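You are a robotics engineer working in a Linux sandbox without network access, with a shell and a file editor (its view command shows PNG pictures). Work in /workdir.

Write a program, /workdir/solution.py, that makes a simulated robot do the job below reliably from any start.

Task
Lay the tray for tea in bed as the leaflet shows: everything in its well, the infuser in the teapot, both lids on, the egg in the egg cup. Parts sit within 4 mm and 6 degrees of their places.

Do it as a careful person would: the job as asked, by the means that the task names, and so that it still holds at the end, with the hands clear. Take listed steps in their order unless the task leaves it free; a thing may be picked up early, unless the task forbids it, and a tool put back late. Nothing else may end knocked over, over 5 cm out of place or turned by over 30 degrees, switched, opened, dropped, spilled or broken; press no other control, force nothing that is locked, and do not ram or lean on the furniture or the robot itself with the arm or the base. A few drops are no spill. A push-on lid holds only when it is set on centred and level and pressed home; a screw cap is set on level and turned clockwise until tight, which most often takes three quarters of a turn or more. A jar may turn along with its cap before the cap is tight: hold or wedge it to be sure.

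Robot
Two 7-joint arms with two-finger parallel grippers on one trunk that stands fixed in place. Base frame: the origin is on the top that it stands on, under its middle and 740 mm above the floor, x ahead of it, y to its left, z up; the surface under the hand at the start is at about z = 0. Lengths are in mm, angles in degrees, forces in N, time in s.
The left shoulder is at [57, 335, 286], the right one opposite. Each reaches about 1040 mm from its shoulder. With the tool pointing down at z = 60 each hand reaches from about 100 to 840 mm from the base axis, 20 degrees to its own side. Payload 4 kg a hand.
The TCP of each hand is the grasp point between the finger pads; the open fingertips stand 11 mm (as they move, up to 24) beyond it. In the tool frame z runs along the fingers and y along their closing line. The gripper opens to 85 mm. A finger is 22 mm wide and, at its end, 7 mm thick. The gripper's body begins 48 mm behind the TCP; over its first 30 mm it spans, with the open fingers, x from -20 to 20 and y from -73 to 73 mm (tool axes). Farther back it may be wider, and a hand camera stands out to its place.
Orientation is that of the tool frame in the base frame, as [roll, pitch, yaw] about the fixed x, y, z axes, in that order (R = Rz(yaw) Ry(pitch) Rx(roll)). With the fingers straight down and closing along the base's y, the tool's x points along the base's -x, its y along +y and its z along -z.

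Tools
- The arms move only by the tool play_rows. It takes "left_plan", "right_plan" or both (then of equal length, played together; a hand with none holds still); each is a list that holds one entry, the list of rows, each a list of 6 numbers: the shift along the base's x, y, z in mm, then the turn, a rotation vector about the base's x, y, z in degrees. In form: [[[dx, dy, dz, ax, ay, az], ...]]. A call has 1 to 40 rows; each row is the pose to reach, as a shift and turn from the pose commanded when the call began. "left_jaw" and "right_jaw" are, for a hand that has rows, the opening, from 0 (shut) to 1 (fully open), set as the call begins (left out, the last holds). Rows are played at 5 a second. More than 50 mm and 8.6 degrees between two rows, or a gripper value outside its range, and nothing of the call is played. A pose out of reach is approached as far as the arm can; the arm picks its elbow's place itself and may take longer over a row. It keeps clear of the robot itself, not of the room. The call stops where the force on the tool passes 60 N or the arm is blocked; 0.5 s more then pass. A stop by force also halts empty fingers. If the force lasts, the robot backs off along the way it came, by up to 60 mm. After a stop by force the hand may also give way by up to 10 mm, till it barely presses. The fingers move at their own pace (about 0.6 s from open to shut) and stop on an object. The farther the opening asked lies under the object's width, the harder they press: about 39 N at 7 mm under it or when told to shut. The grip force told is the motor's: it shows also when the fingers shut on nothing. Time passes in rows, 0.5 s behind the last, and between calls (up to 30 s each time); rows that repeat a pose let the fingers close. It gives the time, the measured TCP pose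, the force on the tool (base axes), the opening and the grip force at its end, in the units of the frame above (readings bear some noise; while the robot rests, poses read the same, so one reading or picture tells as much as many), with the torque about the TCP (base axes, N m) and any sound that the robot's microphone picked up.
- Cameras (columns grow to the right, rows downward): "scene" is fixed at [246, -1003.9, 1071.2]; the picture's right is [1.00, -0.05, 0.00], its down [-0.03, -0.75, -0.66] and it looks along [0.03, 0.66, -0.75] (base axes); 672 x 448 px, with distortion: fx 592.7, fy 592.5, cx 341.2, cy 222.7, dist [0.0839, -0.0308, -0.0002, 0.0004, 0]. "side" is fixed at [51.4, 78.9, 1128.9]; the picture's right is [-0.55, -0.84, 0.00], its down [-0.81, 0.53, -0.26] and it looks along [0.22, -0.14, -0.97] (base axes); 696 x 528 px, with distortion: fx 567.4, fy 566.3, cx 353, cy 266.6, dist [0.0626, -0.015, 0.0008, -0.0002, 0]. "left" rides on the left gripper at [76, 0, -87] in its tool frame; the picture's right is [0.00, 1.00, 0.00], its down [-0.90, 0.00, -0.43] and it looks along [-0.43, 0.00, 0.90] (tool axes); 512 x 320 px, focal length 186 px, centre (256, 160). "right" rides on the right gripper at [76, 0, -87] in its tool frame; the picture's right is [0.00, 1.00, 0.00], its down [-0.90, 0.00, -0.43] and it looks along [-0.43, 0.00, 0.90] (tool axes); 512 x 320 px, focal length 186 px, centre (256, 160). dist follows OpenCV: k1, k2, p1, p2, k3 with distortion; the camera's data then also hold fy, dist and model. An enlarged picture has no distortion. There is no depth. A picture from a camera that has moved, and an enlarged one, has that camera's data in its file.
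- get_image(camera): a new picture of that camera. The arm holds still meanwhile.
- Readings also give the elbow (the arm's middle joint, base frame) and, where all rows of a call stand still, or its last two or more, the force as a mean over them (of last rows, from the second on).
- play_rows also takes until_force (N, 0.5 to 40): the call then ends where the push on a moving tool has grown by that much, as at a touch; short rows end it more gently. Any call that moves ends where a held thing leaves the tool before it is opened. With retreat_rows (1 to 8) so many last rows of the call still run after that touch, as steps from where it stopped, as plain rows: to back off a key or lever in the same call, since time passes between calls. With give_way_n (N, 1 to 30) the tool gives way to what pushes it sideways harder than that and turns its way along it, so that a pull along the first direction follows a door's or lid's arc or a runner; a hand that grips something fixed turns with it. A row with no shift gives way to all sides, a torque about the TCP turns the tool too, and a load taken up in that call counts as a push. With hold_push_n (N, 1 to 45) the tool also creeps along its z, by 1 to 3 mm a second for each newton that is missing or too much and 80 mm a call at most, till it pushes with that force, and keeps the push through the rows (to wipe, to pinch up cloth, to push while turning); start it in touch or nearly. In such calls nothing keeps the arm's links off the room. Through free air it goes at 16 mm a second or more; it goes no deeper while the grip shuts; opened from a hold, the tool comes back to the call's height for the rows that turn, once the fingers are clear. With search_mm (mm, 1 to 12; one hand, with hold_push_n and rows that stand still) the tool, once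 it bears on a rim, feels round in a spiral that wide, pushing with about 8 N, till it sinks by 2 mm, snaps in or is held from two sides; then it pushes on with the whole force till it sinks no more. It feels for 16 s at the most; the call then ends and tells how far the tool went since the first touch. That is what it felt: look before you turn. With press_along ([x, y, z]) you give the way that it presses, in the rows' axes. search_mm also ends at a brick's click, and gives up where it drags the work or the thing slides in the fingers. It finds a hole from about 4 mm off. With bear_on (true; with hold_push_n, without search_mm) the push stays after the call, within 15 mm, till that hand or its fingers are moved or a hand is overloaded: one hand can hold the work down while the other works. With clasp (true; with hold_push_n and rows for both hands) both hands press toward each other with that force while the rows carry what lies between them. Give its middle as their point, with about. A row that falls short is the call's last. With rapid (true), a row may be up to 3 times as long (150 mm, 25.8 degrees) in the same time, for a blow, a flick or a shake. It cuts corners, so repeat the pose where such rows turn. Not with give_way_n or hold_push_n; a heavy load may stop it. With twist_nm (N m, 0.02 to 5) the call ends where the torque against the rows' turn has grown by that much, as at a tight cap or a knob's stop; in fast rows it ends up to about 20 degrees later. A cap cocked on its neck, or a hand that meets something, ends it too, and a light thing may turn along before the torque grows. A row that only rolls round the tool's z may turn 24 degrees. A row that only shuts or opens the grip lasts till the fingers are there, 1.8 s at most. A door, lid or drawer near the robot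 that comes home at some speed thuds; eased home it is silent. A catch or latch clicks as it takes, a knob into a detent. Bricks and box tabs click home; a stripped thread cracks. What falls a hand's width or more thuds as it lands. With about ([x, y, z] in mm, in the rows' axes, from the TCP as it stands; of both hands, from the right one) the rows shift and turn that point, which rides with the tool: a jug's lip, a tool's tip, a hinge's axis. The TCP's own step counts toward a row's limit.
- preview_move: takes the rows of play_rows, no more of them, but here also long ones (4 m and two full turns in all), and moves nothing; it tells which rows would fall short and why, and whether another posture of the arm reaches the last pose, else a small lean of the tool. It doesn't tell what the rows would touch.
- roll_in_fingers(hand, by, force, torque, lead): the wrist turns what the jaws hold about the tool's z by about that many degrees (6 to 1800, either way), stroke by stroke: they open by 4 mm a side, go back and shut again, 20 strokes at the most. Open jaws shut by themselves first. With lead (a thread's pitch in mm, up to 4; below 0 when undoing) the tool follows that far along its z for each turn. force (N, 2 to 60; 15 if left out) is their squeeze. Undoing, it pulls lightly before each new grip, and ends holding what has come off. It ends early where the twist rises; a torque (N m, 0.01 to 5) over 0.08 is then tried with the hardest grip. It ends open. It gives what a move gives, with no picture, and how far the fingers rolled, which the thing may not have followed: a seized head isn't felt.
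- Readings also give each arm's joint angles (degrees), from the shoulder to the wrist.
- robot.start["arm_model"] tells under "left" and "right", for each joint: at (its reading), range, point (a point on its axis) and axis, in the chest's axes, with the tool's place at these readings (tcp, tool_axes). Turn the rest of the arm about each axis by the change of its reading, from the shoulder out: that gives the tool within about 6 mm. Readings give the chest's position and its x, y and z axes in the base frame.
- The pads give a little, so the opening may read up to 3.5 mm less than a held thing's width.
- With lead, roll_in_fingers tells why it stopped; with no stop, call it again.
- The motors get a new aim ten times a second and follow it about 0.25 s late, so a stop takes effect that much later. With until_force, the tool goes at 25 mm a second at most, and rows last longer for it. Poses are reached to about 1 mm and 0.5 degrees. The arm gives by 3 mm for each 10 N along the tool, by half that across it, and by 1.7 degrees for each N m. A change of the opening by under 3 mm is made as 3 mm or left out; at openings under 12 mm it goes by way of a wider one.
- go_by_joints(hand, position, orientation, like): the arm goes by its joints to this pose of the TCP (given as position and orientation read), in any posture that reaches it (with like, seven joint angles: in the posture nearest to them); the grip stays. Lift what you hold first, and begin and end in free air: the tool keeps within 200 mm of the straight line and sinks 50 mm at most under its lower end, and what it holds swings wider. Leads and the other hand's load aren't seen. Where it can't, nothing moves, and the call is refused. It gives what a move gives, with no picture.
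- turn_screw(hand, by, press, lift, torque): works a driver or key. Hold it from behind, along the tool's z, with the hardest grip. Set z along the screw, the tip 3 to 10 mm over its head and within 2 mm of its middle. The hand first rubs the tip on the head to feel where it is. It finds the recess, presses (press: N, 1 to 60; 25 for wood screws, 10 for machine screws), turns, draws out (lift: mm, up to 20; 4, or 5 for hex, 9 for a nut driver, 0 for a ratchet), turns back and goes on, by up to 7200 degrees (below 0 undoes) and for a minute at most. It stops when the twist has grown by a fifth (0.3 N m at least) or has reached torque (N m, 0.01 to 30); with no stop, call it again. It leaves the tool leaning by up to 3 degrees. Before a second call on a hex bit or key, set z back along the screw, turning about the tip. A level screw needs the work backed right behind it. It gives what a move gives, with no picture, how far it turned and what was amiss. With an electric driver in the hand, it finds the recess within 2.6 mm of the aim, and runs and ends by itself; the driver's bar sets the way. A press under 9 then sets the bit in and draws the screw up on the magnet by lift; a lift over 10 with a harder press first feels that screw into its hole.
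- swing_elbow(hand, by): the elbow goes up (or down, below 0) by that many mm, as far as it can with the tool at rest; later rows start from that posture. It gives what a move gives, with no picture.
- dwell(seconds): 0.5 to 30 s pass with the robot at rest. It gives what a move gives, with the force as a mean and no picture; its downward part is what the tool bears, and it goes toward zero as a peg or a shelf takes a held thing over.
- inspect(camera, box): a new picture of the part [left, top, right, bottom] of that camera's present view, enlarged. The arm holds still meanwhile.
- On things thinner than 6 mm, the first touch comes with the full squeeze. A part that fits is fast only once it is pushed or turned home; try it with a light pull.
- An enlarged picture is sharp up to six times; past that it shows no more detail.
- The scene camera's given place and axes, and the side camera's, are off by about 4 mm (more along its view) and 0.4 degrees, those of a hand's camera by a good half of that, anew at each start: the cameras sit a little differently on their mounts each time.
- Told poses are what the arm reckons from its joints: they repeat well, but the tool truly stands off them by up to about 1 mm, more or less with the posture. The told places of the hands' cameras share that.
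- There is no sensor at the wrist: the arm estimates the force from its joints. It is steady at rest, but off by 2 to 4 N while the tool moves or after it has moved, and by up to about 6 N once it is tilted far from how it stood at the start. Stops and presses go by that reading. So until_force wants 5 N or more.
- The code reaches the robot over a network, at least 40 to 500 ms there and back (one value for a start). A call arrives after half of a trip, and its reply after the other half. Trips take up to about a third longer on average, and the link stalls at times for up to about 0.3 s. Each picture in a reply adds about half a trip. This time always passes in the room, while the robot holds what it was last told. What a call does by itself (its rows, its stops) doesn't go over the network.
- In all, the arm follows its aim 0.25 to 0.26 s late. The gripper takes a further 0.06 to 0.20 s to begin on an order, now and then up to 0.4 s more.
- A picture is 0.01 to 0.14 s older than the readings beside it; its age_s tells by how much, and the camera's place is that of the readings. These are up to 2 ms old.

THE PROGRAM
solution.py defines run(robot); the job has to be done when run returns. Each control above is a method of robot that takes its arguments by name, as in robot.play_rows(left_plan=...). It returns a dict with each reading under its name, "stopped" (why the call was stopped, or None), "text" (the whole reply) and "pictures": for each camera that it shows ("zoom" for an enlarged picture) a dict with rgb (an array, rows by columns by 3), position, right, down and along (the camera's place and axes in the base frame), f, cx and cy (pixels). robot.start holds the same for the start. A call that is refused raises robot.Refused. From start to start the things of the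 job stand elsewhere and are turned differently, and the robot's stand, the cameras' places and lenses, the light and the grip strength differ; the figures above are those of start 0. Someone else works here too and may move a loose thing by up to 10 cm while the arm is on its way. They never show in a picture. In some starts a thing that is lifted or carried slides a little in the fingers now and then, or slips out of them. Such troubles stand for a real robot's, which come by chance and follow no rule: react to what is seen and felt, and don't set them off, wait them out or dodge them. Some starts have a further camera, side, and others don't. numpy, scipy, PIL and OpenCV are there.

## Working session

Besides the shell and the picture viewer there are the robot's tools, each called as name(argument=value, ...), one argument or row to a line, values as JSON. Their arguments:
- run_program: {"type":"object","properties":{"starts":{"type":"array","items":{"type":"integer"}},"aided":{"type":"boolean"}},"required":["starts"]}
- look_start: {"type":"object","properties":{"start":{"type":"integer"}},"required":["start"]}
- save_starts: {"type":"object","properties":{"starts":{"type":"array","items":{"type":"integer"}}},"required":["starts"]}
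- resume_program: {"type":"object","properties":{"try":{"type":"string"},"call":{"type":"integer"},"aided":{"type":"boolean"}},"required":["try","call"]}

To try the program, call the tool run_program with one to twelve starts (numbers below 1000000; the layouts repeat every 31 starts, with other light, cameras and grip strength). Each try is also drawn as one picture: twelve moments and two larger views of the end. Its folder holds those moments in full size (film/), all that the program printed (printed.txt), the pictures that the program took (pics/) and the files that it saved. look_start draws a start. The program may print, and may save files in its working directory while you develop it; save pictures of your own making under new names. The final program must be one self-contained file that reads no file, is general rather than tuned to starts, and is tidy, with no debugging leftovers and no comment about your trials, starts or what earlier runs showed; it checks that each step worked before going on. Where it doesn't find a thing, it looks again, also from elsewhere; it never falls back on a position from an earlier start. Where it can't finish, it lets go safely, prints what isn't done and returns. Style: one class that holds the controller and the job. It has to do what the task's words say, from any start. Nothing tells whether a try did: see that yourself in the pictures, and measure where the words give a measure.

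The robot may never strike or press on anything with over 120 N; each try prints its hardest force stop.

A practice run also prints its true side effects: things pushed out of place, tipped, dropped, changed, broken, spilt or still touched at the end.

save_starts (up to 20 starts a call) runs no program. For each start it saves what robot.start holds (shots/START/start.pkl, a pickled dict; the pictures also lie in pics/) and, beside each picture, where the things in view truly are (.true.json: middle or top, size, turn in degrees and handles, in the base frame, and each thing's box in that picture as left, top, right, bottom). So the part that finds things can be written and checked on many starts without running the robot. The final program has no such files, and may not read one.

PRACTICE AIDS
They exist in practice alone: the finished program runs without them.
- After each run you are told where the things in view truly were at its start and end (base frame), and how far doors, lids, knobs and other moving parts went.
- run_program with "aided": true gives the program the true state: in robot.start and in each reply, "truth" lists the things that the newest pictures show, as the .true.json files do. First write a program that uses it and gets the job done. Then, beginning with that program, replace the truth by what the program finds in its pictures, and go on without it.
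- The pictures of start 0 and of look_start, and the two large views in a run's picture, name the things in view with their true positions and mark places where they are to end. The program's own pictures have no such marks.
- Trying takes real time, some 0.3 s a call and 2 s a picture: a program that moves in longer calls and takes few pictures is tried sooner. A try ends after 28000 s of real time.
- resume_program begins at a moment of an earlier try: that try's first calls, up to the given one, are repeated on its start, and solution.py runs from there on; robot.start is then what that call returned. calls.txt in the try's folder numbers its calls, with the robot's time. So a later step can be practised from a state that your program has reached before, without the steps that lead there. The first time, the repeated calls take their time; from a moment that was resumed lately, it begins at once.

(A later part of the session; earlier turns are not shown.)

```bash
cd /workdir && grep -n -A24 "lay sugar pot" runs/015_start19/log.txt | cut -c1-160 | tail -22; grep -A14 "lay timer" runs/015_start19/log.txt | cut -c1-150 | head -8;  grep -A26 "lay egg$" runs/015_start19/log.txt | cut -c1-150 | grep -v "egg cup ok"; grep -A11 " review" runs/015_start19/log.txt | cut -c1-150 | head -10; grep "^196\b\|^#196\| 196" runs/015_start19/calls.txt | cut -c1-300 | head -3; sed -n 195,199p runs/015_start19/calls.txt | cut -c1-200
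```

```text
149-        p88 sugar pot ok s0.77 c0.68 n211 tilt 0.2 [ 356.2 -485.7    0.8] ERR [0.3 0.3 0.8] yaw -0.5 ttilt 0 
150-        p89 sugar pot ok s0.73 c0.64 n205 tilt 0.0 [ 356.2 -485.7    0.7] ERR [0.2 0.3 0.7] yaw -0.5 ttilt 0 
151-      jaw right 0 56.4 36.7 lean 0
152-  376 #215 p90 carry 
153-  381 #216 p90 put 
154-        p91 sugar pot ok s0.68 c0.68 n190 tilt 0.2 off [ 0.8 -0.2 47.8 -0.2] ERR [-0.   0.9  0.5] yaw -0.2 ttilt 0 
155-        p93 sugar pot ok s0.70 c0.63 n190 tilt 0.3 off [-1.  -0.2 14.1  0.1] ERR [-0.4  0.9  0.5] yaw 0.2 ttilt 0 
156-      ! #222 stopped in row 9 (right hand): the force on the tool changed by as much as was asked; the commanded pose now l []
157-        p94 sugar pot ok s0.68 c0.65 n169 tilt 0.3 off [ 0.4  0.4  0.3 -0. ] ERR [0.1 0.9 0.6] yaw 0.3 ttilt 0 
158-  387 #223 p95 release 
159-        p95 sugar pot ok s0.80 c0.73 n197 tilt 0.3 off [ 0.7  0.   0.3 -0. ] ERR [0.4 0.5 0.6] yaw 0.3 ttilt 0 ?
160-  390 #226 p96 study sugar pot
161-        p96 sugar pot ok s0.75 c0.80 n167 tilt 0.1 off [0.4 0.4 0.5 0.5] ERR [0.1 0.8 0.8] yaw 0.8 ttilt 0 
162-  397 #230 p97 lay milk jug
163-  397 #230 p97 pick milk jug
164-        p98 milk jug ok s0.62 c0.70 n257 tilt 0.1 [ 628.1 -402.4    1.2] ERR [-0.3  0.5  1.2] yaw -0.2 ttilt 0 
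165-        p99 milk jug ok s0.64 c0.70 n250 tilt 0.2 [ 628.1 -402.5    1.6] ERR [-0.3  0.5  1.6] yaw -0.2 ttilt 0 
166-        p100 milk jug ok s0.63 c0.73 n239 tilt 0.2 [ 628.1 -402.1    1.8] ERR [-0.3  0.9  1.8] yaw -0.3 ttilt 0 
167-      jaw right 0 47.7 36.6 lean 0
168-  410 #239 p101 carry 
169-  416 #240 p101 put 
170-        p102 milk jug ok s0.61 c0.76 n225 tilt 0.6 off [ 1.2  1.1 78.6  0.2] ERR [1.  0.1 1.7] yaw -0.6 ttilt 0 
  464 #273 p117 lay timer
  464 #273 p117 pick timer
        p118 timer ok s0.59 c0.77 n162 tilt 0.1 [314.  310.1   7.7] ERR [-0.1  0.1 -0.3] yaw 2.0 ttilt 0 
timer: things stand otherwise than planned
  470 #277 p119 recover 
  470 #277 p119 pick timer
        p120 timer ok s0.61 c0.71 n158 tilt 0.1 [313.7 310.2   7.7] ERR [-0.4  0.2 -0.3] yaw 1.1 ttilt 0 
        p121 timer ok s0.60 c0.72 n166 tilt 0.1 [313.7 310.    7.5] ERR [-0.3  0.  -0.5] yaw 0.5 ttilt 0 
  522 #318 p139 lay egg
  522 #318 p139 study egg
        p139 egg ok s0.88 c0.66 n75 tilt 1.9 [376.7 424.9   0.1] ERR [-1.1  1.2  0. ] yaw -0.0 ttilt 0 ?
        p140 egg ok s0.86 c0.68 n153 tilt 0.2 [376.9 424.9  -1. ] ERR [-0.1  1.  -1. ] yaw -0.0 ttilt 0 
  535 #325 p141 pick egg
        p142 egg ok s0.90 c0.68 n65 tilt 0.7 [376.8 424.9   0.5] ERR [0.1 1.  0.5] yaw -0.0 ttilt 0 
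        p143 egg ok s0.83 c0.57 n70 tilt 1.5 [376.6 424.3   0.2] ERR [0.  0.8 0.2] yaw 0.0 ttilt 0 
        p144 egg ok s0.77 c0.37 n73 tilt 0.8 [376.8 424.3  -0.4] ERR [-0.1  0.6 -0.4] yaw -0.0 ttilt 0 
      jaw left 38 41.6 14.3 lean 1
  548 #334 p145 carry 
  554 #335 p145 put 
        p146 egg ok s0.71 c0.40 n55 tilt 1.9 off [-3.   3.2 92.1 15.1] ERR [-0.8  0.4 -1.5] yaw -0.0 ttilt 1 
        p148 egg ok s0.80 c0.40 n58 tilt 0.8 off [-0.4 -1.2 31.8 15.1] ERR [-0.7  0.9 -1.4] yaw 0.0 ttilt 1 
      ! #341 stopped in row 17 (left hand): the force on the tool changed by as much as was asked; the commanded pose now l []
        p149 egg ok s0.82 c0.29 n33 tilt 0.1 off [ 0.4  1.4  2.3 15. ] ERR [ 0.3  0.4 -1.5] yaw -0.0 ttilt 2 
  563 #342 p150 release 
        p150 egg ok s0.83 c0.73 n51 tilt 1.7 off [ 0.4  0.8  0.7 15. ] ERR [ 1.2 -0.2  0.9] yaw 0.0 ttilt 0 ?
  567 #345 p151 study egg
        p151 egg ok s0.80 c0.81 n45 tilt 1.5 off [-0.7  0.8 -0.5 15. ] ERR [ 0.2  0.  -0.3] yaw 0.0 ttilt 0 ?
        p152 egg ok s0.78 c0.76 n90 tilt 1.3 off [-0.4  1.1 -0.7 15. ] ERR [ 0.5  0.2 -0.5] yaw 0.0 ttilt 0 
  574 #351 p153 lay cup
  574 #351 p153 pick cup
      jaw left 30 30.4 0.0 lean 30
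        p154 cup ok s0.76 c0.42 n279 tilt 0.1 [410.5 264.4   8.9] ERR [ 0.3 -0.3  0.8] yaw 0.0 ttilt 0 
        p155 cup ok s0.73 c0.42 n254 tilt 0.1 [410.7 264.3   8.6] ERR [ 0.4 -0.4  0.6] yaw -0.0 ttilt 0 
  608 #374 p163 review 
        p165 teapot ok s0.64 c0.34 n390 tilt 0.4 off [-0.  -0.4  0.5  0.1] ERR [ 0.3 -0.   0.6] yaw 0.0 ttilt 0 
        p165 sugar pot ok s0.78 c0.54 n76 tilt 0.6 off [0.3 0.8 0.2 0.8] ERR [0.5 0.2 0.5] yaw 0.8 ttilt 0 
        p165 milk jug ok s0.63 c0.72 n554 tilt 0.1 off [-0.1 -0.1  2.   0.3] ERR [0.2 0.3 2.3] yaw 0.3 ttilt 0 
        p165 sugar lid ok s0.57 c0.86 n118 tilt 0.9 off [-0.2 -0.4  1.2 45. ] ERR [-1.1  0.2  1.2] yaw 0.0 ttilt 0 
        p165 timer ok s0.51 c0.59 n295 tilt 2.2 off [ -0.2   1.1   0.8 125.2] ERR [ 1.4 -0.9  0.9] yaw 6.2 ttilt 0 
        p165 egg cup UNSEEN s0.59 c0.10 n359 tilt 0.2 off [-0.2  0.6 -0.  44.9] ERR [ 0.6 -0.9 -0.3] yaw -0.0 ttilt 0 
        p165 cup ok s0.76 c0.60 n742 tilt 0.4 off [-0.2  0.5 -0.  -0.2] ERR [-0.5 -0.   0.5] yaw -0.2 ttilt 0 
  618 #381 p166 lay infuser
  618 #381 p166 search infuser
196 347.3 s play_rows
195 345.2 s play_rows
196 347.3 s play_rows
197 348.3 s play_rows
198 349.6 s play_rows
199 352.2 s go_by_joints
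```

View /workdir/runs/015_start19/film.png

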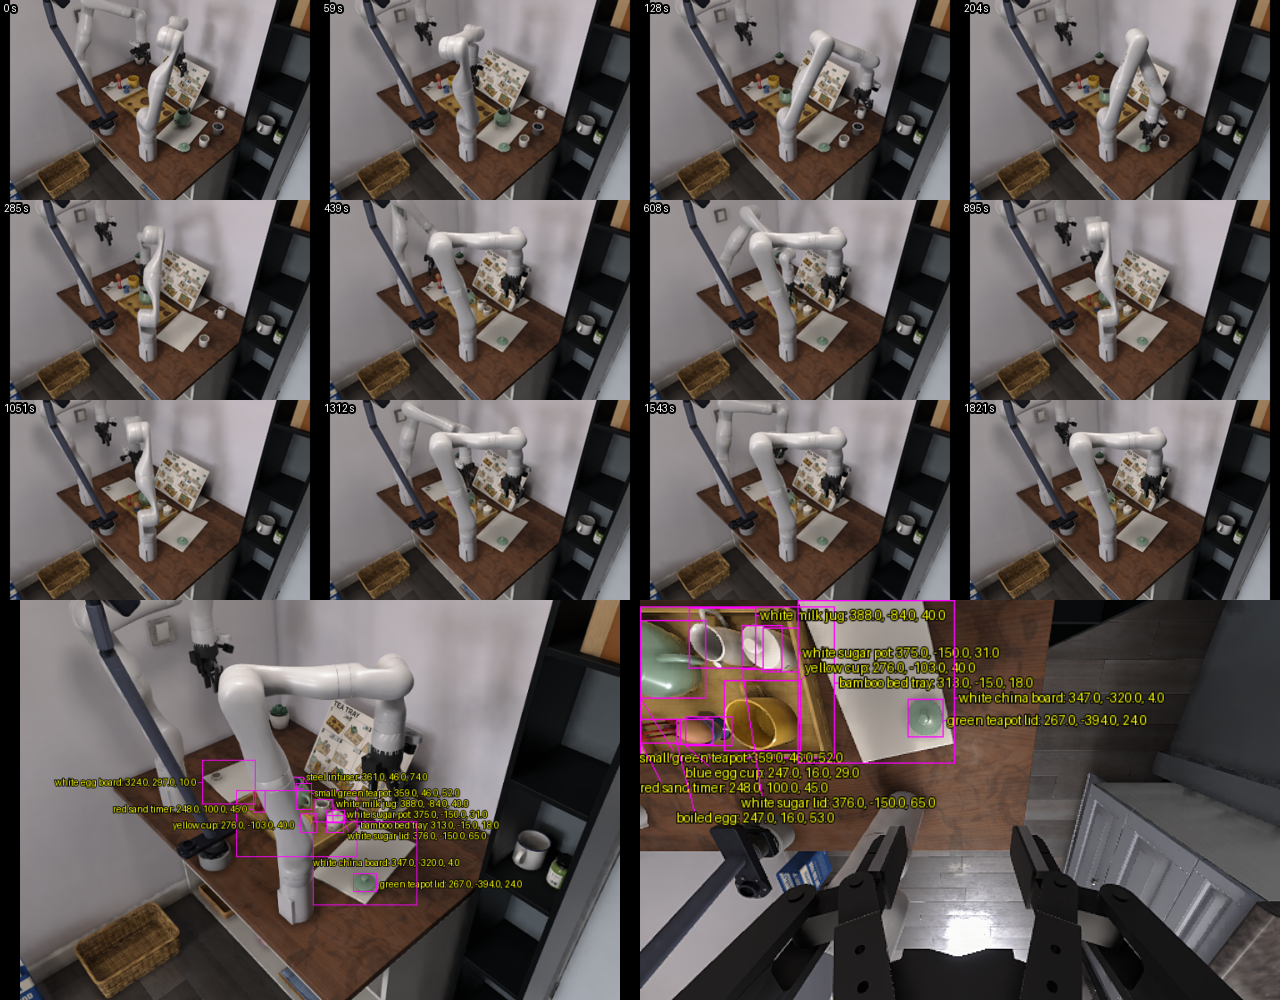

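```bash
cd /workdir; ls; wc -l src/*.py dev/*.py
```

```text
build.sh
dev
out
pics
runs
shots
solution.py
src
start0
   116 src/a_geometry.py
   140 src/b_arm.py
   137 src/c_shapes.py
   121 src/d_things.py
   138 src/e_vision.py
   259 src/f_finding.py
   670 src/h_class.py
    72 dev/ba_shapes.py
    38 dev/ba_tray.py
    57 dev/common.py
    46 dev/harness.py
    37 dev/lib.py
    31 dev/mock.py
    13 dev/sheet.py
    13 dev/show.py
    20 dev/t_find.py
    27 dev/t_plan.py
    21 dev/why.py
    21 dev/x1.py
    25 dev/x2.py
    43 dev/x3.py
    46 dev/x4.py
    23 dev/x5.py
    18 dev/x6.py
    72 dev/x_base.py
  2204 total
```

```bash
cd /workdir; cat src/a_*.py src/b_*.py src/c_*.py
```

```text
"""Lays the tea tray as the leaflet shows.

The hand cameras find every part by fitting the outline of its known shape to
the edges in the pictures. A planner picks a hand and a grasp that clear the
room at both ends, and each part is measured again in the fingers, lowered
until it is felt to sit, and checked in its place.

Lengths are in mm and angles in degrees. A pose is a 4 x 4 matrix in the base
frame. A thing's own frame has its origin under its axis, at its foot.
"""
from functools import lru_cache
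from itertools import product
from types import SimpleNamespace as Record

import cv2
import numpy as np
from scipy.ndimage import gaussian_filter1d, maximum_filter
from scipy.spatial.transform import Rotation

X, Y, UP = np.eye(3)


# ---------------------------------------------------------------- geometry

def norm(vectors):
    return np.sqrt(np.sum(np.square(vectors), axis=-1))


def unit(vectors):
    return vectors / np.maximum(norm(vectors), 1e-9)[..., None]


def wrapped(angle, period=360):
    return (angle + period / 2) % period - period / 2


def heading(angle):
    """The level unit vectors at these azimuths."""
    angle = np.radians(angle)
    return np.stack([np.cos(angle), np.sin(angle), np.zeros_like(angle)], axis=-1)


def azimuth(vector):
    return np.degrees(np.arctan2(vector[1], vector[0]))


def turn(vector):
    """The rotation matrix of a rotation vector."""
    return cv2.Rodrigues(np.radians(vector, dtype=float))[0]


def turn_vector(rotation):
    return Rotation.from_matrix(rotation[:3, :3]).as_rotvec(degrees=True)


def frame(position=(0, 0, 0), rotation=np.eye(3)):
    pose = np.eye(4)
    pose[:3, :3], pose[:3, 3] = rotation, position
    return pose


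def standing(position, yaw=0):
    return frame(position, turn(UP * yaw))


def inverse(pose):
    return frame(-pose[:3, 3] @ pose[:3, :3], pose[:3, :3].T)


def to_base(pose, points):
    return points @ pose[:3, :3].T + pose[:3, 3]


def to_own(pose, points):
    return (points - pose[:3, 3]) @ pose[:3, :3]


def shifted(pose, shift):
    return frame(pose[:3, 3] + shift, pose[:3, :3])


def at_height(pose, z):
    return shifted(pose, UP * (z - pose[2, 3]))


def nudged(pose, step, about):
    """The pose after a shift (step[:3]) and a turn (step[3:]) about a point."""
    rotation = turn(step[3:])
    return frame(about + step[:3] - rotation @ about, rotation) @ pose


def step_between(start, end, about=None):
    """The shift and turn about a point that take one pose to another."""
    about = start[:3, 3] if about is None else about
    motion = end @ inverse(start)
    return np.r_[to_base(motion, about) - about, turn_vector(motion)]


def tilt(pose, other=np.eye(4)):
    """The angle between the z axes of two poses."""
    return np.degrees(np.arccos(np.clip(pose[:3, 2] @ other[:3, 2], -1, 1)))


def spaced(corners, spacing):
    """Points about this far apart along a polyline."""
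    corners = np.asarray(corners, float)
    along = np.r_[0, np.cumsum(norm(np.diff(corners[:, :3], axis=0)))]
    stations = np.linspace(0, along[-1], max(2, round(along[-1] / spacing) + 1))
    return np.stack([np.interp(stations, along, column) for column in corners.T], axis=1)


def tool_rotation(side, lean=0):
    """Fingers down, the camera at this azimuth, the fingers leaning toward it."""
    return turn(UP * side) @ np.diag([1., -1, -1]) @ turn(Y * lean)


# ------------------------------------------------------------ arm and hand

UPPER_ARM, FOREARM, WRIST_TO_TCP = 420.8, 314.3, 309.5
OPEN = 85.0
HANDS = ("left", "right")
HAND_CAMERA = frame((76, 0, -87), turn(Y * -25.5) @ turn(UP * 90))
JOINT_MARGINS = np.array([4, 4, 4, 1.5, 4, 3, 5])
MAST = np.vstack([spaced([(0, 0, 10, 55), (0, 0, 60, 55)], 25),
                  spaced([(70, 0, 115, 38), (-90, 0, 115, 38)], 30),
                  spaced([(-20, 0, 115, 45), (-95, 0, 805, 45)], 40)])


def other(hand):
    return HANDS[1 - HANDS.index(hand)]


def arm_model(start, hand):
    """The arm's joint axes and its tool's pose with all joints at zero."""
    told = start["arm_model"][hand]
    points, axes = np.array(told["point"], float), np.array(told["axis"], float)
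    tool = frame(told["tcp"], np.transpose(told["tool_axes"]))
    for joint, angle in enumerate(told["at"]):
        undo = nudged(np.eye(4), np.r_[0, 0, 0, -angle * axes[joint]], points[joint])
        points[joint + 1:] = to_base(undo, points[joint + 1:])
        axes[joint + 1:] = axes[joint + 1:] @ undo[:3, :3].T
        tool = undo @ tool
    chest = np.array(start["chest position"])
    shoulder = np.r_[points[0, :2], points[1, 2]] + chest
    return Record(points=points + chest, axes=np.round(axes), limits=np.array(told["range"], float).T,
                  tool=frame(tool[:3, 3] + chest, np.round(tool[:3, :3])), shoulder=shoulder,
                  pillar=spaced([(*shoulder[:2], 10, 52), (*shoulder, 52)], 30))


def forward(arm, angles):
    """The joints' points and axes and the tool's pose at these joint angles."""
    rotation, shift = np.eye(3), np.zeros(3)
    points, axes = np.empty((7, 3)), np.empty((7, 3))
    for joint, angle in enumerate(angles):
        points[joint] = rotation @ arm.points[joint] + shift
        axes[joint] = rotation @ arm.axes[joint]
        step = turn(axes[joint] * angle)
        rotation, shift = step @ rotation, step @ (shift - points[joint]) + points[joint]
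    return points, axes, frame(shift, rotation) @ arm.tool


def within_limits(arm, angles):
    return np.all(angles > arm.limits[0] + JOINT_MARGINS) and np.all(angles < arm.limits[1] - JOINT_MARGINS)


def posture(arm, tool, swing=0):
    """Joint angles for a tool pose, the elbow swung so far from its top; or None."""
    wrist = tool[:3, 3] - WRIST_TO_TCP * tool[:3, 2] - arm.shoulder
    reach = norm(wrist)
    if not 150 < reach < UPPER_ARM + FOREARM - 5:
        return None
    line = wrist / reach
    along = (UPPER_ARM ** 2 + reach ** 2 - FOREARM ** 2) / (2 * reach)
    aside = turn(line * swing) @ unit(UP - line * line[2])
    elbow = along * line + np.sqrt(UPPER_ARM ** 2 - along ** 2) * aside
    sense = 1 if elbow[:2] @ wrist[:2] > 0 else -1
    q1, q2 = azimuth(sense * elbow), sense * np.degrees(np.arccos(elbow[2] / UPPER_ARM))
    rotation = turn(UP * q1) @ turn(Y * q2)
    forearm = unit(wrist - elbow) @ rotation
    q3, q4 = azimuth(forearm), np.degrees(np.arccos(forearm[2]))
    rest = (rotation @ turn(UP * q3) @ turn(Y * q4)).T @ tool[:3, :3] @ arm.tool[:3, :3].T
    q5, q6 = azimuth(rest[:, 2]), np.degrees(np.arccos(rest[2, 2]))
    q7 = azimuth((-rest[2, 0], rest[2, 1]))
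    angles = np.array([q1, q2, q3, q4, q5, q6, q7]) * arm.axes.sum(axis=1)
    return angles if within_limits(arm, angles) else None


def follow(arm, angles, path):
    """The joint angles that the robot takes along a path; None at a joint's limit."""
    scale = np.r_[np.full(3, 1e-3), np.full(3, np.pi / 180)]
    track = []
    for pose in path:
        for _ in range(2):
            points, axes, tool = forward(arm, angles)
            jacobian = np.hstack([np.cross(axes, tool[:3, 3] - points) / 1000, axes]).T
            error = step_between(tool, pose) * scale
            angles = angles + np.degrees(jacobian.T @ np.linalg.solve(
                jacobian @ jacobian.T + 1e-6 * np.eye(6), error))
        if norm(error[:3]) > 0.01 or not within_limits(arm, angles):
            return None
        track.append(angles)
    return track


def straight(start, end, stride=40, long_way=False):
    """Poses along a straight line, each within one row of the last."""
    shift, rotation = end[:3, 3] - start[:3, 3], end[:3, :3] @ start[:3, :3].T
    yaw = wrapped(2 * azimuth(Rotation.from_matrix(rotation).as_quat()[[3, 2]]))
    lean = turn_vector(turn(-UP * yaw) @ rotation)
    if long_way:
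        yaw -= np.copysign(360, yaw)
    count = max(1, int(np.ceil(max(norm(shift) / stride, np.hypot(yaw, norm(lean)) / 8))))
    return [frame(start[:3, 3] + shift * part, turn(UP * yaw * part) @ turn(lean * part) @ start[:3, :3])
            for part in np.arange(1, count + 1) / count]


def fingertip(width):
    """How far the fingertips stand beyond the TCP at this opening."""
    return 11 + (np.sqrt(57.15 ** 2 - (width / 2 - 4.9) ** 2) - 43) * 13 / 13.9


@lru_cache(maxsize=None)
def hand_balls(width):
    """Balls (x, y, z, radius) in the tool frame that cover the hand."""
    y, z = width / 2, fingertip(width)
    knuckle = np.interp(width, (0, 40, 85), (56, 62, 67)), np.interp(width, (0, 40, 85), (-66, -76, -88))
    chains = [[(x, y + 3.7, z - 3.7, 4.4), (x, y + 3.7, z - 35, 4.4)] for x in (-7.3, 0, 7.3)]
    chains += [[(0, y + 8, z - 12, 7), (0, y + 10, z - 44, 8)]]
    chains += [[(x, y + 8, z - 45, 8), (x, 13, -78, 8)] for x in (-12, 12)]
    chains += [[(x, y + 12, z - 47, 9), (x, y + 25, z - 52, 10), (x, *knuckle, 11), (x, 35, -100, 11)]
               for x in (-7, 7)]
    finger = np.vstack([spaced(chain, 1.5 * chain[0][3]) for chain in chains])
    body = [(0, -14, -69, 22), (0, 14, -69, 22), (0, 0, -100, 42), (0, 0, -130, 42), (0, 0, -160, 46),
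            (-43, 0, -101, 26), (80, 0, -98, 25), (55, 0, -112, 20), (54, -24, -154, 33), (54, 24, -154, 33),
            (0, 0, -200, 50), (0, 0, -240, 50), (0, 0, -275, 50)]
    return np.vstack([finger, finger * (1, -1, 1, 1), body])


def placed(pose, balls):
    return np.c_[to_base(pose, balls[:, :3]), balls[:, 3]]


def arm_balls(arm, angles):
    """Balls that cover the upper arm, and balls that cover the forearm."""
    points = forward(arm, angles)[0]
    shoulder, elbow, wrist = np.r_[arm.shoulder, 66], np.r_[points[3], 66], np.r_[points[5], 56]
    return np.linspace(shoulder, elbow, 9), np.linspace(elbow, wrist, 7)[1:]


def gap(balls, others):
    """For each ball, the distance to the nearest of the others."""
    squares = (np.sum(balls[:, :3] ** 2, axis=1)[:, None] + np.sum(others[:, :3] ** 2, axis=1)
               - 2 * balls[:, :3] @ others[:, :3].T)
    return np.min(np.sqrt(np.maximum(squares, 0)) - others[:, 3], axis=1) - balls[:, 3]


# ------------------------------------------------------------------ shapes

CELL, RIM = 0.25, 30


def shape(profile=(), tubes=(), boxes=(), holes=(), wires=()):
    """A solid: a turned profile (r, z) with tubes (x, y, z, r), or boxes with round holes.

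    The profile runs from the axis out along the foot, up the outside and back
    to the axis. Wires are further edges, as lines through points.
    """
    solid = Record(profile=np.array(profile, float), boxes=boxes, holes=holes, field=None)
    runs = [spaced(tube, 2.5) for tube in tubes]
    solid.balls = np.vstack(runs + [np.empty((0, 4))])
    solid.runs = np.vstack([unit(np.gradient(run[:, :3], axis=0)) for run in runs] + [np.empty((0, 3))])
    lines = [spaced(wire, 5) for wire in wires]
    solid.wires = np.vstack([np.c_[line, unit(np.gradient(line, axis=0))] for line in lines]
                            + [np.empty((0, 6))])
    if len(profile):
        radius, height = solid.profile.max(axis=0)
        corners = np.array([(-radius, -radius, 0), (radius, radius, height)])
        mask = np.zeros((int((radius + RIM) / CELL), int((height + 2 * RIM) / CELL)), np.uint8)
        cv2.fillPoly(mask, [np.int32((solid.profile + (0, RIM))[:, ::-1] / CELL + 0.5)], 1)
        outside, inside = (cv2.distanceTransform(part, cv2.DIST_L2, cv2.DIST_MASK_PRECISE)
                           for part in (1 - mask, mask))
        solid.field = (outside - inside + mask) * CELL
        sides = unit(np.diff(solid.profile, axis=0))
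        solid.normals = np.c_[sides[:, 1], -sides[:, 0]]
        solid.creases = np.sum(sides[:-1] * sides[1:], axis=1) < np.cos(np.radians(38))
        solid.skin = np.vstack([solid.balls] + [
            np.c_[circle(0, 0, z, r, int(r / 2) + 2), np.zeros(int(r / 2) + 2)]
            for r, z in spaced(solid.profile[:solid.profile[:, 1].argmax() + 1], 10)])
        solid.rings = np.array([(vertex, angle) for vertex, (r, _) in enumerate(solid.profile[1:-1])
                                for angle in np.linspace(0, 360, int(2 * r) + 6, endpoint=False)])
    else:
        corners = np.vstack([to_base(pose, np.array(list(product(*zip(-half, half))))) for pose, half in boxes])
    solid.low, solid.high = corners.min(axis=0), corners.max(axis=0)
    solid.middle = (solid.low + solid.high) / 2
    solid.size = max([norm(solid.high - solid.middle), *(norm(solid.balls[:, :3] - solid.middle) + solid.balls[:, 3])])
    return solid


def box(low, high, pose=np.eye(4)):
    low, high = np.array(low, float), np.array(high, float)
    return pose @ frame((low + high) / 2), (high - low) / 2


def circle(x, y, z, radius, count=145):
    return (x, y, z) + radius * heading(np.linspace(0, 360, count))


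def core_distance(solid, points):
    """How far points in its own frame lie outside a solid, tubes aside."""
    if solid.field is not None:
        cells = np.stack([np.hypot(points[..., 0], points[..., 1]), points[..., 2] + RIM], axis=-1) / CELL
        held = np.clip(cells, 0, np.array(solid.field.shape) - 1)
        near = solid.field[tuple(np.moveaxis(np.int32(held + 0.5), -1, 0))]
        return np.where(near > 0, np.hypot(near, norm(cells - held) * CELL), near)
    beyond = np.array([np.abs(to_own(pose, points)) - half for pose, half in solid.boxes])
    near = np.min(norm(np.maximum(beyond, 0)) + np.minimum(beyond.max(axis=-1), 0), axis=0)
    for x, y, floor, radius in solid.holes:
        near = np.maximum(near, np.minimum(radius - norm(points[..., :2] - (x, y)), points[..., 2] - floor))
    return near


def distance(solid, pose, balls):
    """How far each ball lies from a solid at a pose; only roughly where that is far."""
    points = to_own(pose, balls[:, :3])
    result = norm(points - solid.middle) - solid.size - balls[:, 3]
    near = result < 40
    if near.any():
        own = np.c_[points[near], balls[near, 3]]
        result[near] = core_distance(solid, own[:, :3]) - own[:, 3]
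        if len(solid.balls):
            result[near] = np.minimum(result[near], gap(own, solid.balls))
    return result


def behind_balls(points, eye, balls):
    """Which points the balls hide from the eye."""
    rays, offsets = unit(points - eye), balls[:, :3] - eye
    along = rays @ offsets.T
    miss = np.sum(offsets ** 2, axis=1) - along ** 2 - balls[:, 3] ** 2
    entry = along - np.sqrt(np.maximum(-miss, 0))
    return np.any((miss < 0) & (along > 0) & (entry < norm(points - eye)[:, None]), axis=1)


def behind(solid, points, eye, margin):
    """Which points the solid, grown by a margin, hides from the eye (all in its frame)."""
    hidden = behind_balls(points, eye, solid.balls + (0, 0, 0, margin))
    rays = unit(eye - points) + 1e-9
    grown = max(margin, 0)
    walls = (np.array([solid.low - grown, solid.high + grown])[:, None] - points) / rays
    enter = np.maximum(walls.min(axis=0).max(axis=1), 0)
    leave = np.minimum(walls.max(axis=0).min(axis=1), norm(eye - points))
    through = (leave > enter) & ~hidden
    if through.any():
        steps = enter[through, None] + (leave - enter)[through, None] * np.linspace(0.01, 1, 36) ** 1.3
        samples = points[through, None] + steps[..., None] * rays[through, None]
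        hidden[through] = core_distance(solid, samples).min(axis=1) < margin
    return hidden


def turned_outline(solid, eye):
    """Points and directions along the rims and the silhouette of a turned profile."""
    vertex, outward = np.int32(solid.rings[:, 0]), heading(solid.rings[:, 1])
    r, z = solid.profile[vertex + 1].T
    sight = np.c_[outward @ eye - r, eye[2] - z]
    before, after = (np.sum(sight * solid.normals[vertex + side], axis=1) > 0 for side in (0, 1))
    rings = np.c_[outward * r[:, None] + UP * z[:, None], np.cross(UP, outward)]
    lines = [rings[(before != after) | (before & solid.creases[vertex])]]
    for start, end, normal in zip(solid.profile, solid.profile[1:], solid.normals):
        level, reach = normal @ (start - (0, eye[2])), normal[0] * norm(eye[:2])
        count = round(norm(end - start) / 3)
        if abs(level) < abs(reach) and count:
            r, z = (start + np.outer((np.arange(count) + 0.5) / count, end - start)).T
            for outward in heading(azimuth(eye) + np.degrees(np.arccos(level / reach)) * np.array([-1, 1])):
                direction = normal[0] * UP - normal[1] * outward
                lines.append(np.c_[np.outer(r, outward) + np.outer(z, UP), np.tile(direction, (count, 1))])
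    return np.vstack(lines)


def outline(solid, eye, part):
    """The edges of a solid that show from the eye, as rows of point and direction.

    The part is "body", "tubes" or "all". Everything is in the solid's frame.
    """
    lines = [solid.wires]
    if part != "tubes" and solid.field is not None:
        lines.append(turned_outline(solid, eye))
    if part != "body":
        aside = unit(np.cross(solid.runs, solid.balls[:, :3] - eye)) * solid.balls[:, 3:]
        lines += [np.c_[solid.balls[:, :3] + side * aside, solid.runs] for side in (-1, 1)]
    lines = np.vstack(lines)
    return lines[~behind(solid, lines[:, :3], eye, -0.45)]
```

```bash
cd /workdir; cat src/d_*.py src/e_*.py
```

```text
# ------------------------------------------------------------------ things

WELL_FLOOR, DECK = 6.5, 14.0
WELLS = {"teapot": (-62, 46, 47.5), "milk jug": (68, 66, 27.5), "sugar pot": (135, 62, 30.5),
         "cup": (88, -52, 43.5), "egg cup": (-30, -66, 22.5), "timer": (-115, -66, 17.5)}


def lid(radius):
    return shape([(0, 0), (21.5, 0), (23, 1.5), (23, 7), (radius, 7), (radius, 9.3), (radius - .7, 10), (7, 15),
                  (7, 19.5), (10, 22), (10, 29), (8.5, 31), (0, 31)])


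SHAPES = {
    "teapot": shape(
        [(0, 0), (44, 0), (46, 2), (46, 12), (51, 21), (56, 33), (56, 52), (52.6, 62), (35.6, 84), (35.2, 87),
         (33.6, 92), (30, 92), (31, 83), (48, 61), (52, 52), (52, 33), (42, 12), (42, 4), (0, 4)],
        [[(49, 0, 69, 5), (75, 0, 75, 5), (86, 0, 66, 5), (87.5, 0, 47, 4.7), (82, 0, 38, 4.5), (57, 0, 30.5, 4.5)],
         [(-55, 0, 37, 10.3), (-71, 0, 46, 8.6), (-74.6, 0, 54, 8), (-79, 0, 74, 6.4), (-89.5, 0, 85.5, 5.5)]]),
    "infuser": shape([(0, 0), (24, 0), (27.4, 3.2), (27.4, 52), (34, 52), (34, 55), (25.4, 55), (25.4, 2), (0, 2)]),
    "teapot lid": lid(34),
    "sugar pot": shape([(0, 0), (27.5, 0), (29, 2), (29, 50), (25.5, 50), (25.5, 4), (0, 4)]),
    "milk jug": shape(
        [(0, 0), (25, 0), (26, 1), (26, 34), (22, 55.5), (24, 67), (22.7, 68), (21.3, 67), (19.5, 55), (23, 34), (23, 4),
         (0, 4)],
        [[(0, 22, 56, 3.2), (0, 39, 56.5, 3.2), (0, 44, 51.5, 3.2), (0, 44, 32, 3.2), (0, 40, 26, 3.2), (0, 26, 21, 3.2)],
         [(0, -22, 59, 2), (0, -26.5, 64.5, 4)]]),
    "sugar lid": lid(29),
    "timer": shape([(0, 0), (15, 0), (16, 1), (16, 8), (1, 8), (1, 70), (16, 70), (16, 77), (15, 78), (0, 78)],
                   [[(*12.8 * heading(post)[:2], z, 2.1) for z in (9, 69)] for post in (0, 120, 240)]),
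    "egg cup": shape([(0, 0), (19, 0), (21, 2), (21, 8.8), (13, 11.3), (12.6, 16.4), (23, 28), (25.4, 45), (22.6, 45),
                      (20.5, 30), (12, 22.5), (0, 20)]),
    "egg": shape([(21.2 * np.sin(a) * (1 + .1 * np.cos(a)), 28.5 - 28.5 * np.cos(a)) for a in np.linspace(0, np.pi, 19)]),
    "cup": shape(
        [(0, 0), (40, 0), (42, 2), (42, 68), (38.4, 68), (38.4, 5), (0, 5)],
        [[(0, 42, 56, 4), (0, 60, 56, 4), (0, 65.7, 51, 4), (0, 65.7, 27, 4), (0, 60.5, 20, 3.6), (0, 42, 16, 3.6)]]),
    "egg ring": shape([(0, 0), (20, 0), (20, 13), (19, 14), (16, 14), (16, .5), (0, .5)]),
    "tray": shape(
        boxes=[box((-180, -120, 0), (180, 120, DECK)), box((-180, -120, 0), (-172, 120, 36)),
               box((172, -120, 0), (180, 120, 36)), box((-180, -120, 0), (180, -112, 30)),
               box((-180, 112, 0), (180, 120, 30))],
        holes=[(x, y, WELL_FLOOR, r) for x, y, r in WELLS.values()],
        wires=[circle(x, y, z, r) for x, y, r in WELLS.values() for z in (WELL_FLOOR, DECK)]
        + [[(-165, y, 30), (165, y, 30)] for y in (-120, -112, 112, 120)]
        + [[(x, -110, 36), (x, 110, 36)] for x in (-180, -172, 172, 180)]),
    "leaflet": shape(
        boxes=[box((-210, 0, 0), (210, 5, 301), frame((0, -97, 5), turn(X * -30.7))),
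               box((-210, -96, 0), (210, 97, 5)), box((-200, 30, 0), (200, 97, 205))],
        wires=[[(-210, -97, 5), (210, -97, 5)], [(-210, 57, 264), (210, 57, 264)],
               [(-210, -97, 5), (-210, 57, 264)], [(210, -97, 5), (210, 57, 264)]]),
}


def part(host, seat, sink, hold, colour, rim, period=0, mark=None, leans=30, offset=0, squeeze=0):
    """What the job needs to know of a part.

    host, seat: what it goes on or in, and its place in that thing's frame.
    sink: how deep it goes into its seat.
    hold: the height of the grasp on it, its width there, how far the fingertips
        reach past that point, and the opening that the fingers come with.
    colour: its chroma (see there), and the spread of that.
    rim: the height and radius of its plainest round edge.
    period: the turn after which it looks the same again; 0 if it is round.
    mark: the side from which its turn shows best.
    leans: how far the fingers may lean from its axis.
    offset: how far from its axis it is held, if it is pinched by its wall.
    squeeze: the opening to ask for when holding it.
    """
    return Record(host=host, seat=np.array(seat, float), sink=sink, height=hold[0], width=hold[1], depth=hold[2],
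                  opening=hold[3], colour=np.array(colour), rim=rim, period=period, mark=mark, leans=leans,
                  offset=offset, squeeze=squeeze)


def well(name):
    return "tray", (*WELLS[name][:2], 6), DECK - 6


WHITE = (-.18, .44, 0), (.06, .10, .7)
PARTS = {  # in the leaflet's order
    "teapot": part(*well("teapot"), (89, 70, 4.5, 85), ((-.49, .29, -.9), (.10, .15, .7)), (92, 32), 360, leans=20),
    "infuser": part("teapot", (0, 0, 40), 52, (53.5, 67, 4.5, 85), ((-.20, .50, -.2), (.08, .13, 1)), (55, 34)),
    "teapot lid": part("infuser", (0, 0, 48), 7, (26, 20, 6, 44), ((-.38, .38, .1), (.07, .10, .5)), (10, 34)),
    "sugar pot": part(*well("sugar pot"), (41, 57, 10, 80), WHITE, (50, 27.5), 360, mark=-90, leans=40),
    "milk jug": part(*well("milk jug"), (65, 47.5, 9, 72), WHITE, (68, 22.5), 360, mark=90),
    "sugar lid": part("sugar pot", (0, 0, 43), 7, (26, 20, 6, 44), WHITE, (10, 29)),
    "timer": part(*well("timer"), (74, 31.5, 8, 56), ((.60, .39, -.9), (.22, .15, .6)), (78, 16), 120),
    "egg cup": part(*well("egg cup"), (41, 51, 9, 74), ((-.55, .87, -1.1), (.18, .15, .7)), (45, 24), leans=40),
    "egg": part("egg cup", (0, 0, 20), 25, (26, 41, 4.5, 62), ((.13, .09, -.3), (.08, .08, .3)), (27, 21.5),
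                leans=40, squeeze=38),
    "cup": part(*well("cup"), (57, 6, 11, 30), ((.13, -.74, -.6), (.12, .35, .6)), (68, 40.5), 360, mark=90,
                offset=40.2),
}
LOOKS = {**PARTS, "egg ring": Record(colour=np.array(WHITE), rim=(14, 18), period=0)}
TABLE_SIZE, TABLE_COLOUR = np.array([800, 1200]), np.array([(.08, .27, -.9), (.09, .13, .6)])


def middle_of(name, pose):
    return to_base(pose, SHAPES[name].middle)


def grips(name, pose):
    """The tool poses, in a part's frame, that hold it as it stands or lies, by (side, lean, offset)."""
    spec, lying = PARTS[name], tilt(pose) > 45
    leans = (-65, -55, -45, -35, 35, 45, 55, 65) if lying else range(-spec.leans, spec.leans + 1, 10)
    first = azimuth(pose[2, :3]) if lying else 0
    holds = {}
    for side, lean, offset in product(range(0, 360, 15), leans, {spec.offset, -spec.offset}):
        rotation = tool_rotation(first + side, lean)
        point = UP * spec.height + rotation @ (0, offset, spec.depth - fingertip(spec.width))
        holds[side, lean, offset] = frame(point, rotation)
    return holds


def finger_room(name, grip):
    """How far the open hand keeps from a part, and the shut one from its handle and spout."""
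    spec, solid = PARTS[name], SHAPES[name]
    room = distance(solid, np.eye(4), placed(grip, hand_balls(spec.opening))).min()
    if spec.period == 360 and len(solid.balls):
        room = min(room, gap(placed(grip, hand_balls(spec.width)), solid.balls).min())
    return room


# ------------------------------------------------------------------ vision

TAPS = 24


def project(view, points):
    """Where points show in a view, in pixels from the first pixel's centre, and how deep."""
    own = to_own(view.camera, points)
    depth = np.maximum(own[..., 2], 1.0)
    return view.f * own[..., :2] / depth[..., None] + view.centre, depth


def in_picture(view, pixels, border=2):
    return np.all((pixels >= border) & (pixels <= np.array(view.image.shape[1::-1]) - 1 - border), axis=-1)


def sample(image, pixels):
    """The image at these pixels, an array of any shape with two columns."""
    flat = np.float32(pixels).reshape(-1, pixels.shape[-2], 2)
    rows = [cv2.remap(image, flat[first:first + 30000], None, cv2.INTER_LINEAR, borderMode=cv2.BORDER_REPLICATE)
            for first in range(0, len(flat), 30000)]
    return np.concatenate(rows).reshape(pixels.shape[:-1] + image.shape[2:])


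def unhidden(view, points, others):
    """Which points neither the robot nor another thing hides in a view."""
    eye = view.camera[:3, 3]
    free = in_picture(view, project(view, points)[0]) & ~behind_balls(points, eye, view.robot)
    for solid, pose in others:
        if free.any():
            own, own_eye = to_own(pose, points[free]), to_own(pose, eye)
            if behind_balls(own, own_eye, np.r_[solid.middle, solid.size][None]).any():
                free[free] = ~behind(solid, own, own_eye, 0.8)
    return free


def edges_near(solid, pose, view, others, reach, part):
    """The edges that a view shows across the outline of a solid, up to reach to each side.

    For each point of the outline: the strength and place of the edges on its
    normal, and how far it moves along that normal with a step of the pose.
    """
    eye = view.camera[:3, 3]
    lines = outline(solid, to_own(pose, eye), part)
    points, directions = to_base(pose, lines[:, :3]), lines[:, 3:] @ pose[:3, :3].T
    across = np.cross(directions, unit(points - eye))
    keep = unhidden(view, points, others) & (norm(across) > 0.2)
    if not keep.any():
        return None
    points, directions, across = points[keep], directions[keep], unit(across[keep])
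    pixels, depth = project(view, points)
    normal = project(view, points + across)[0] - pixels
    tangent = unit(project(view, points + directions)[0] - pixels)
    pitch = np.median(depth) / view.f
    offsets = np.linspace(-reach, reach, 2 * TAPS + 1)
    strip = sample(view.image, pixels[:, None, None] + normal[:, None, None] * offsets[:, None]
                   + tangent[:, None, None] * np.arange(-2, 3)[:, None, None] * max(0.9, 0.5 / pitch))
    blur = max(0.7 * pitch * TAPS / reach, 0.8)
    level = norm(gaussian_filter1d(strip.mean(axis=1), 2 * blur, axis=1, mode="nearest")) + 25
    slope = norm(gaussian_filter1d(strip.mean(axis=1), blur, axis=1, order=1, mode="nearest")) * blur * 2.5
    skew = norm(gaussian_filter1d(strip[:, 3:].mean(axis=1) - strip[:, :2].mean(axis=1), blur, axis=1, mode="nearest"))
    contrast = np.maximum(slope - 0.4 * skew, 0) / level
    left, mid, right = slope[:, :-2], slope[:, 1:-1], slope[:, 2:]
    peak = (mid > left) & (mid >= right)
    strength = np.pad(peak * contrast[:, 1:-1] / (contrast[:, 1:-1] + 0.05), ((0, 0), (1, 1)))
    fraction = np.pad(peak * (right - left) / np.maximum(4 * mid - 2 * left - 2 * right, 1e-6), ((0, 0), (1, 1)))
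    lever = np.radians(np.cross(points - to_base(pose, solid.middle), across))
    return Record(strength=strength, place=offsets + fraction * reach / TAPS, motion=np.c_[across, lever],
                  pitch=np.full(len(points), pitch), points=points)


def gather(solid, pose, views, others, reach, part="all"):
    found = [edges for view in views if (edges := edges_near(solid, pose, view, others, reach, part))]
    return Record(**{key: np.concatenate([vars(edges)[key] for edges in found])
                     for key in vars(found[0])}) if found else None


def nearest_edges(edges, step, slack):
    """For each point of the outline after a step: how well its best edge backs it, and where that lies."""
    miss = (edges.place - (edges.motion @ step)[:, None]) / np.hypot(slack, 0.6 * edges.pitch)[:, None]
    backing = edges.strength * np.exp(-0.5 * miss ** 2)
    best = np.arange(len(miss)), backing.argmax(axis=1)
    return backing[best], edges.place[best]


def best_step(edges, reach, spread, origin):
    """Searches, by ever narrower draws, for the step that lays the outline on the most edges."""
    random = np.random.default_rng(0)
    width = reach / 14 + 0.5 * np.median(edges.pitch)
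    offsets = np.linspace(-reach, reach, 2 * TAPS + 1)
    backing = np.zeros((len(edges.place), 2 * TAPS + 3), np.float32)
    for lag in range(-8, 9):
        spill = np.roll(np.pad(edges.strength, ((0, 0), (9, 9))), lag, axis=1)[:, 8:-8]
        backing = np.maximum(backing, spill * np.exp(-0.5 * (lag * (offsets[1] - offsets[0]) / width) ** 2))
    backing[:, [0, -1]] = 0
    rows = random.permutation(len(backing))[:400]
    motion = edges.motion[rows]
    stiffness = motion.T @ motion / len(rows)
    mean, cover = np.zeros(6), np.linalg.inv(np.diag(spread ** -2.0) + stiffness * (3.5 / reach) ** 2)
    for count in (1500, 600, 400, 400, 300, 300):
        steps = np.vstack([mean, mean + random.standard_normal((count, 6)) @ np.linalg.cholesky(cover).T])
        taps = np.int32(np.clip(steps @ motion.T * TAPS / reach + TAPS + 1.5, 0, 2 * TAPS + 2))
        score = backing[rows, taps].mean(axis=1) - 0.004 * np.sum(((steps - origin) / spread) ** 2, axis=1)
        elite = steps[np.argsort(-score)[:24]]
        mean = elite[0]
        cover = (elite - mean).T @ (elite - mean) / len(elite) + 0.05 * cover
    return mean


def fit(solid, guess, views, others, reach, spread, part="all"):
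    """Lays the outline of a solid on the edges in the views, starting from a guess.

    It looks reach mm to each side; spread is how far the guess may be off along
    and about each axis. The result holds the pose, the score (0 to 1: how much
    of the outline is backed by edges) and the weight of the evidence.
    """
    pose, spread, searching = guess, np.array(spread, float), True
    for _ in range(6):
        edges = gather(solid, pose, views, others, reach, part)
        if edges is None or len(edges.place) < 15:
            return Record(pose=guess, score=0.0, count=0, weight=np.zeros((6, 6)))
        about = to_base(pose, solid.middle)
        origin = step_between(pose, guess, about)
        step = best_step(edges, reach, spread, origin) if searching else np.zeros(6)
        for slack in np.array([1, .7, .5, .5]) * (reach / 10 if searching else 0.3):
            backing, place = nearest_edges(edges, step, slack)
            trust = backing / (0.15 + 0.3 * edges.pitch) ** 2 * min(1, 25 / len(place))
            weight = (edges.motion.T * trust) @ edges.motion
            step = np.linalg.solve(weight + np.diag(spread ** -2.0),
                                   edges.motion.T @ (trust * place) + origin / spread ** 2)
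        pose = nudged(pose, step, about)
        if not searching:
            break
        finest = 1.2 + 2 * edges.pitch.max()
        searching, reach = reach > 1.5 * finest, max(reach / 2.2, finest)
    return Record(pose=pose, score=nearest_edges(edges, step, 0.3)[0].mean(), count=len(place), weight=weight)
```

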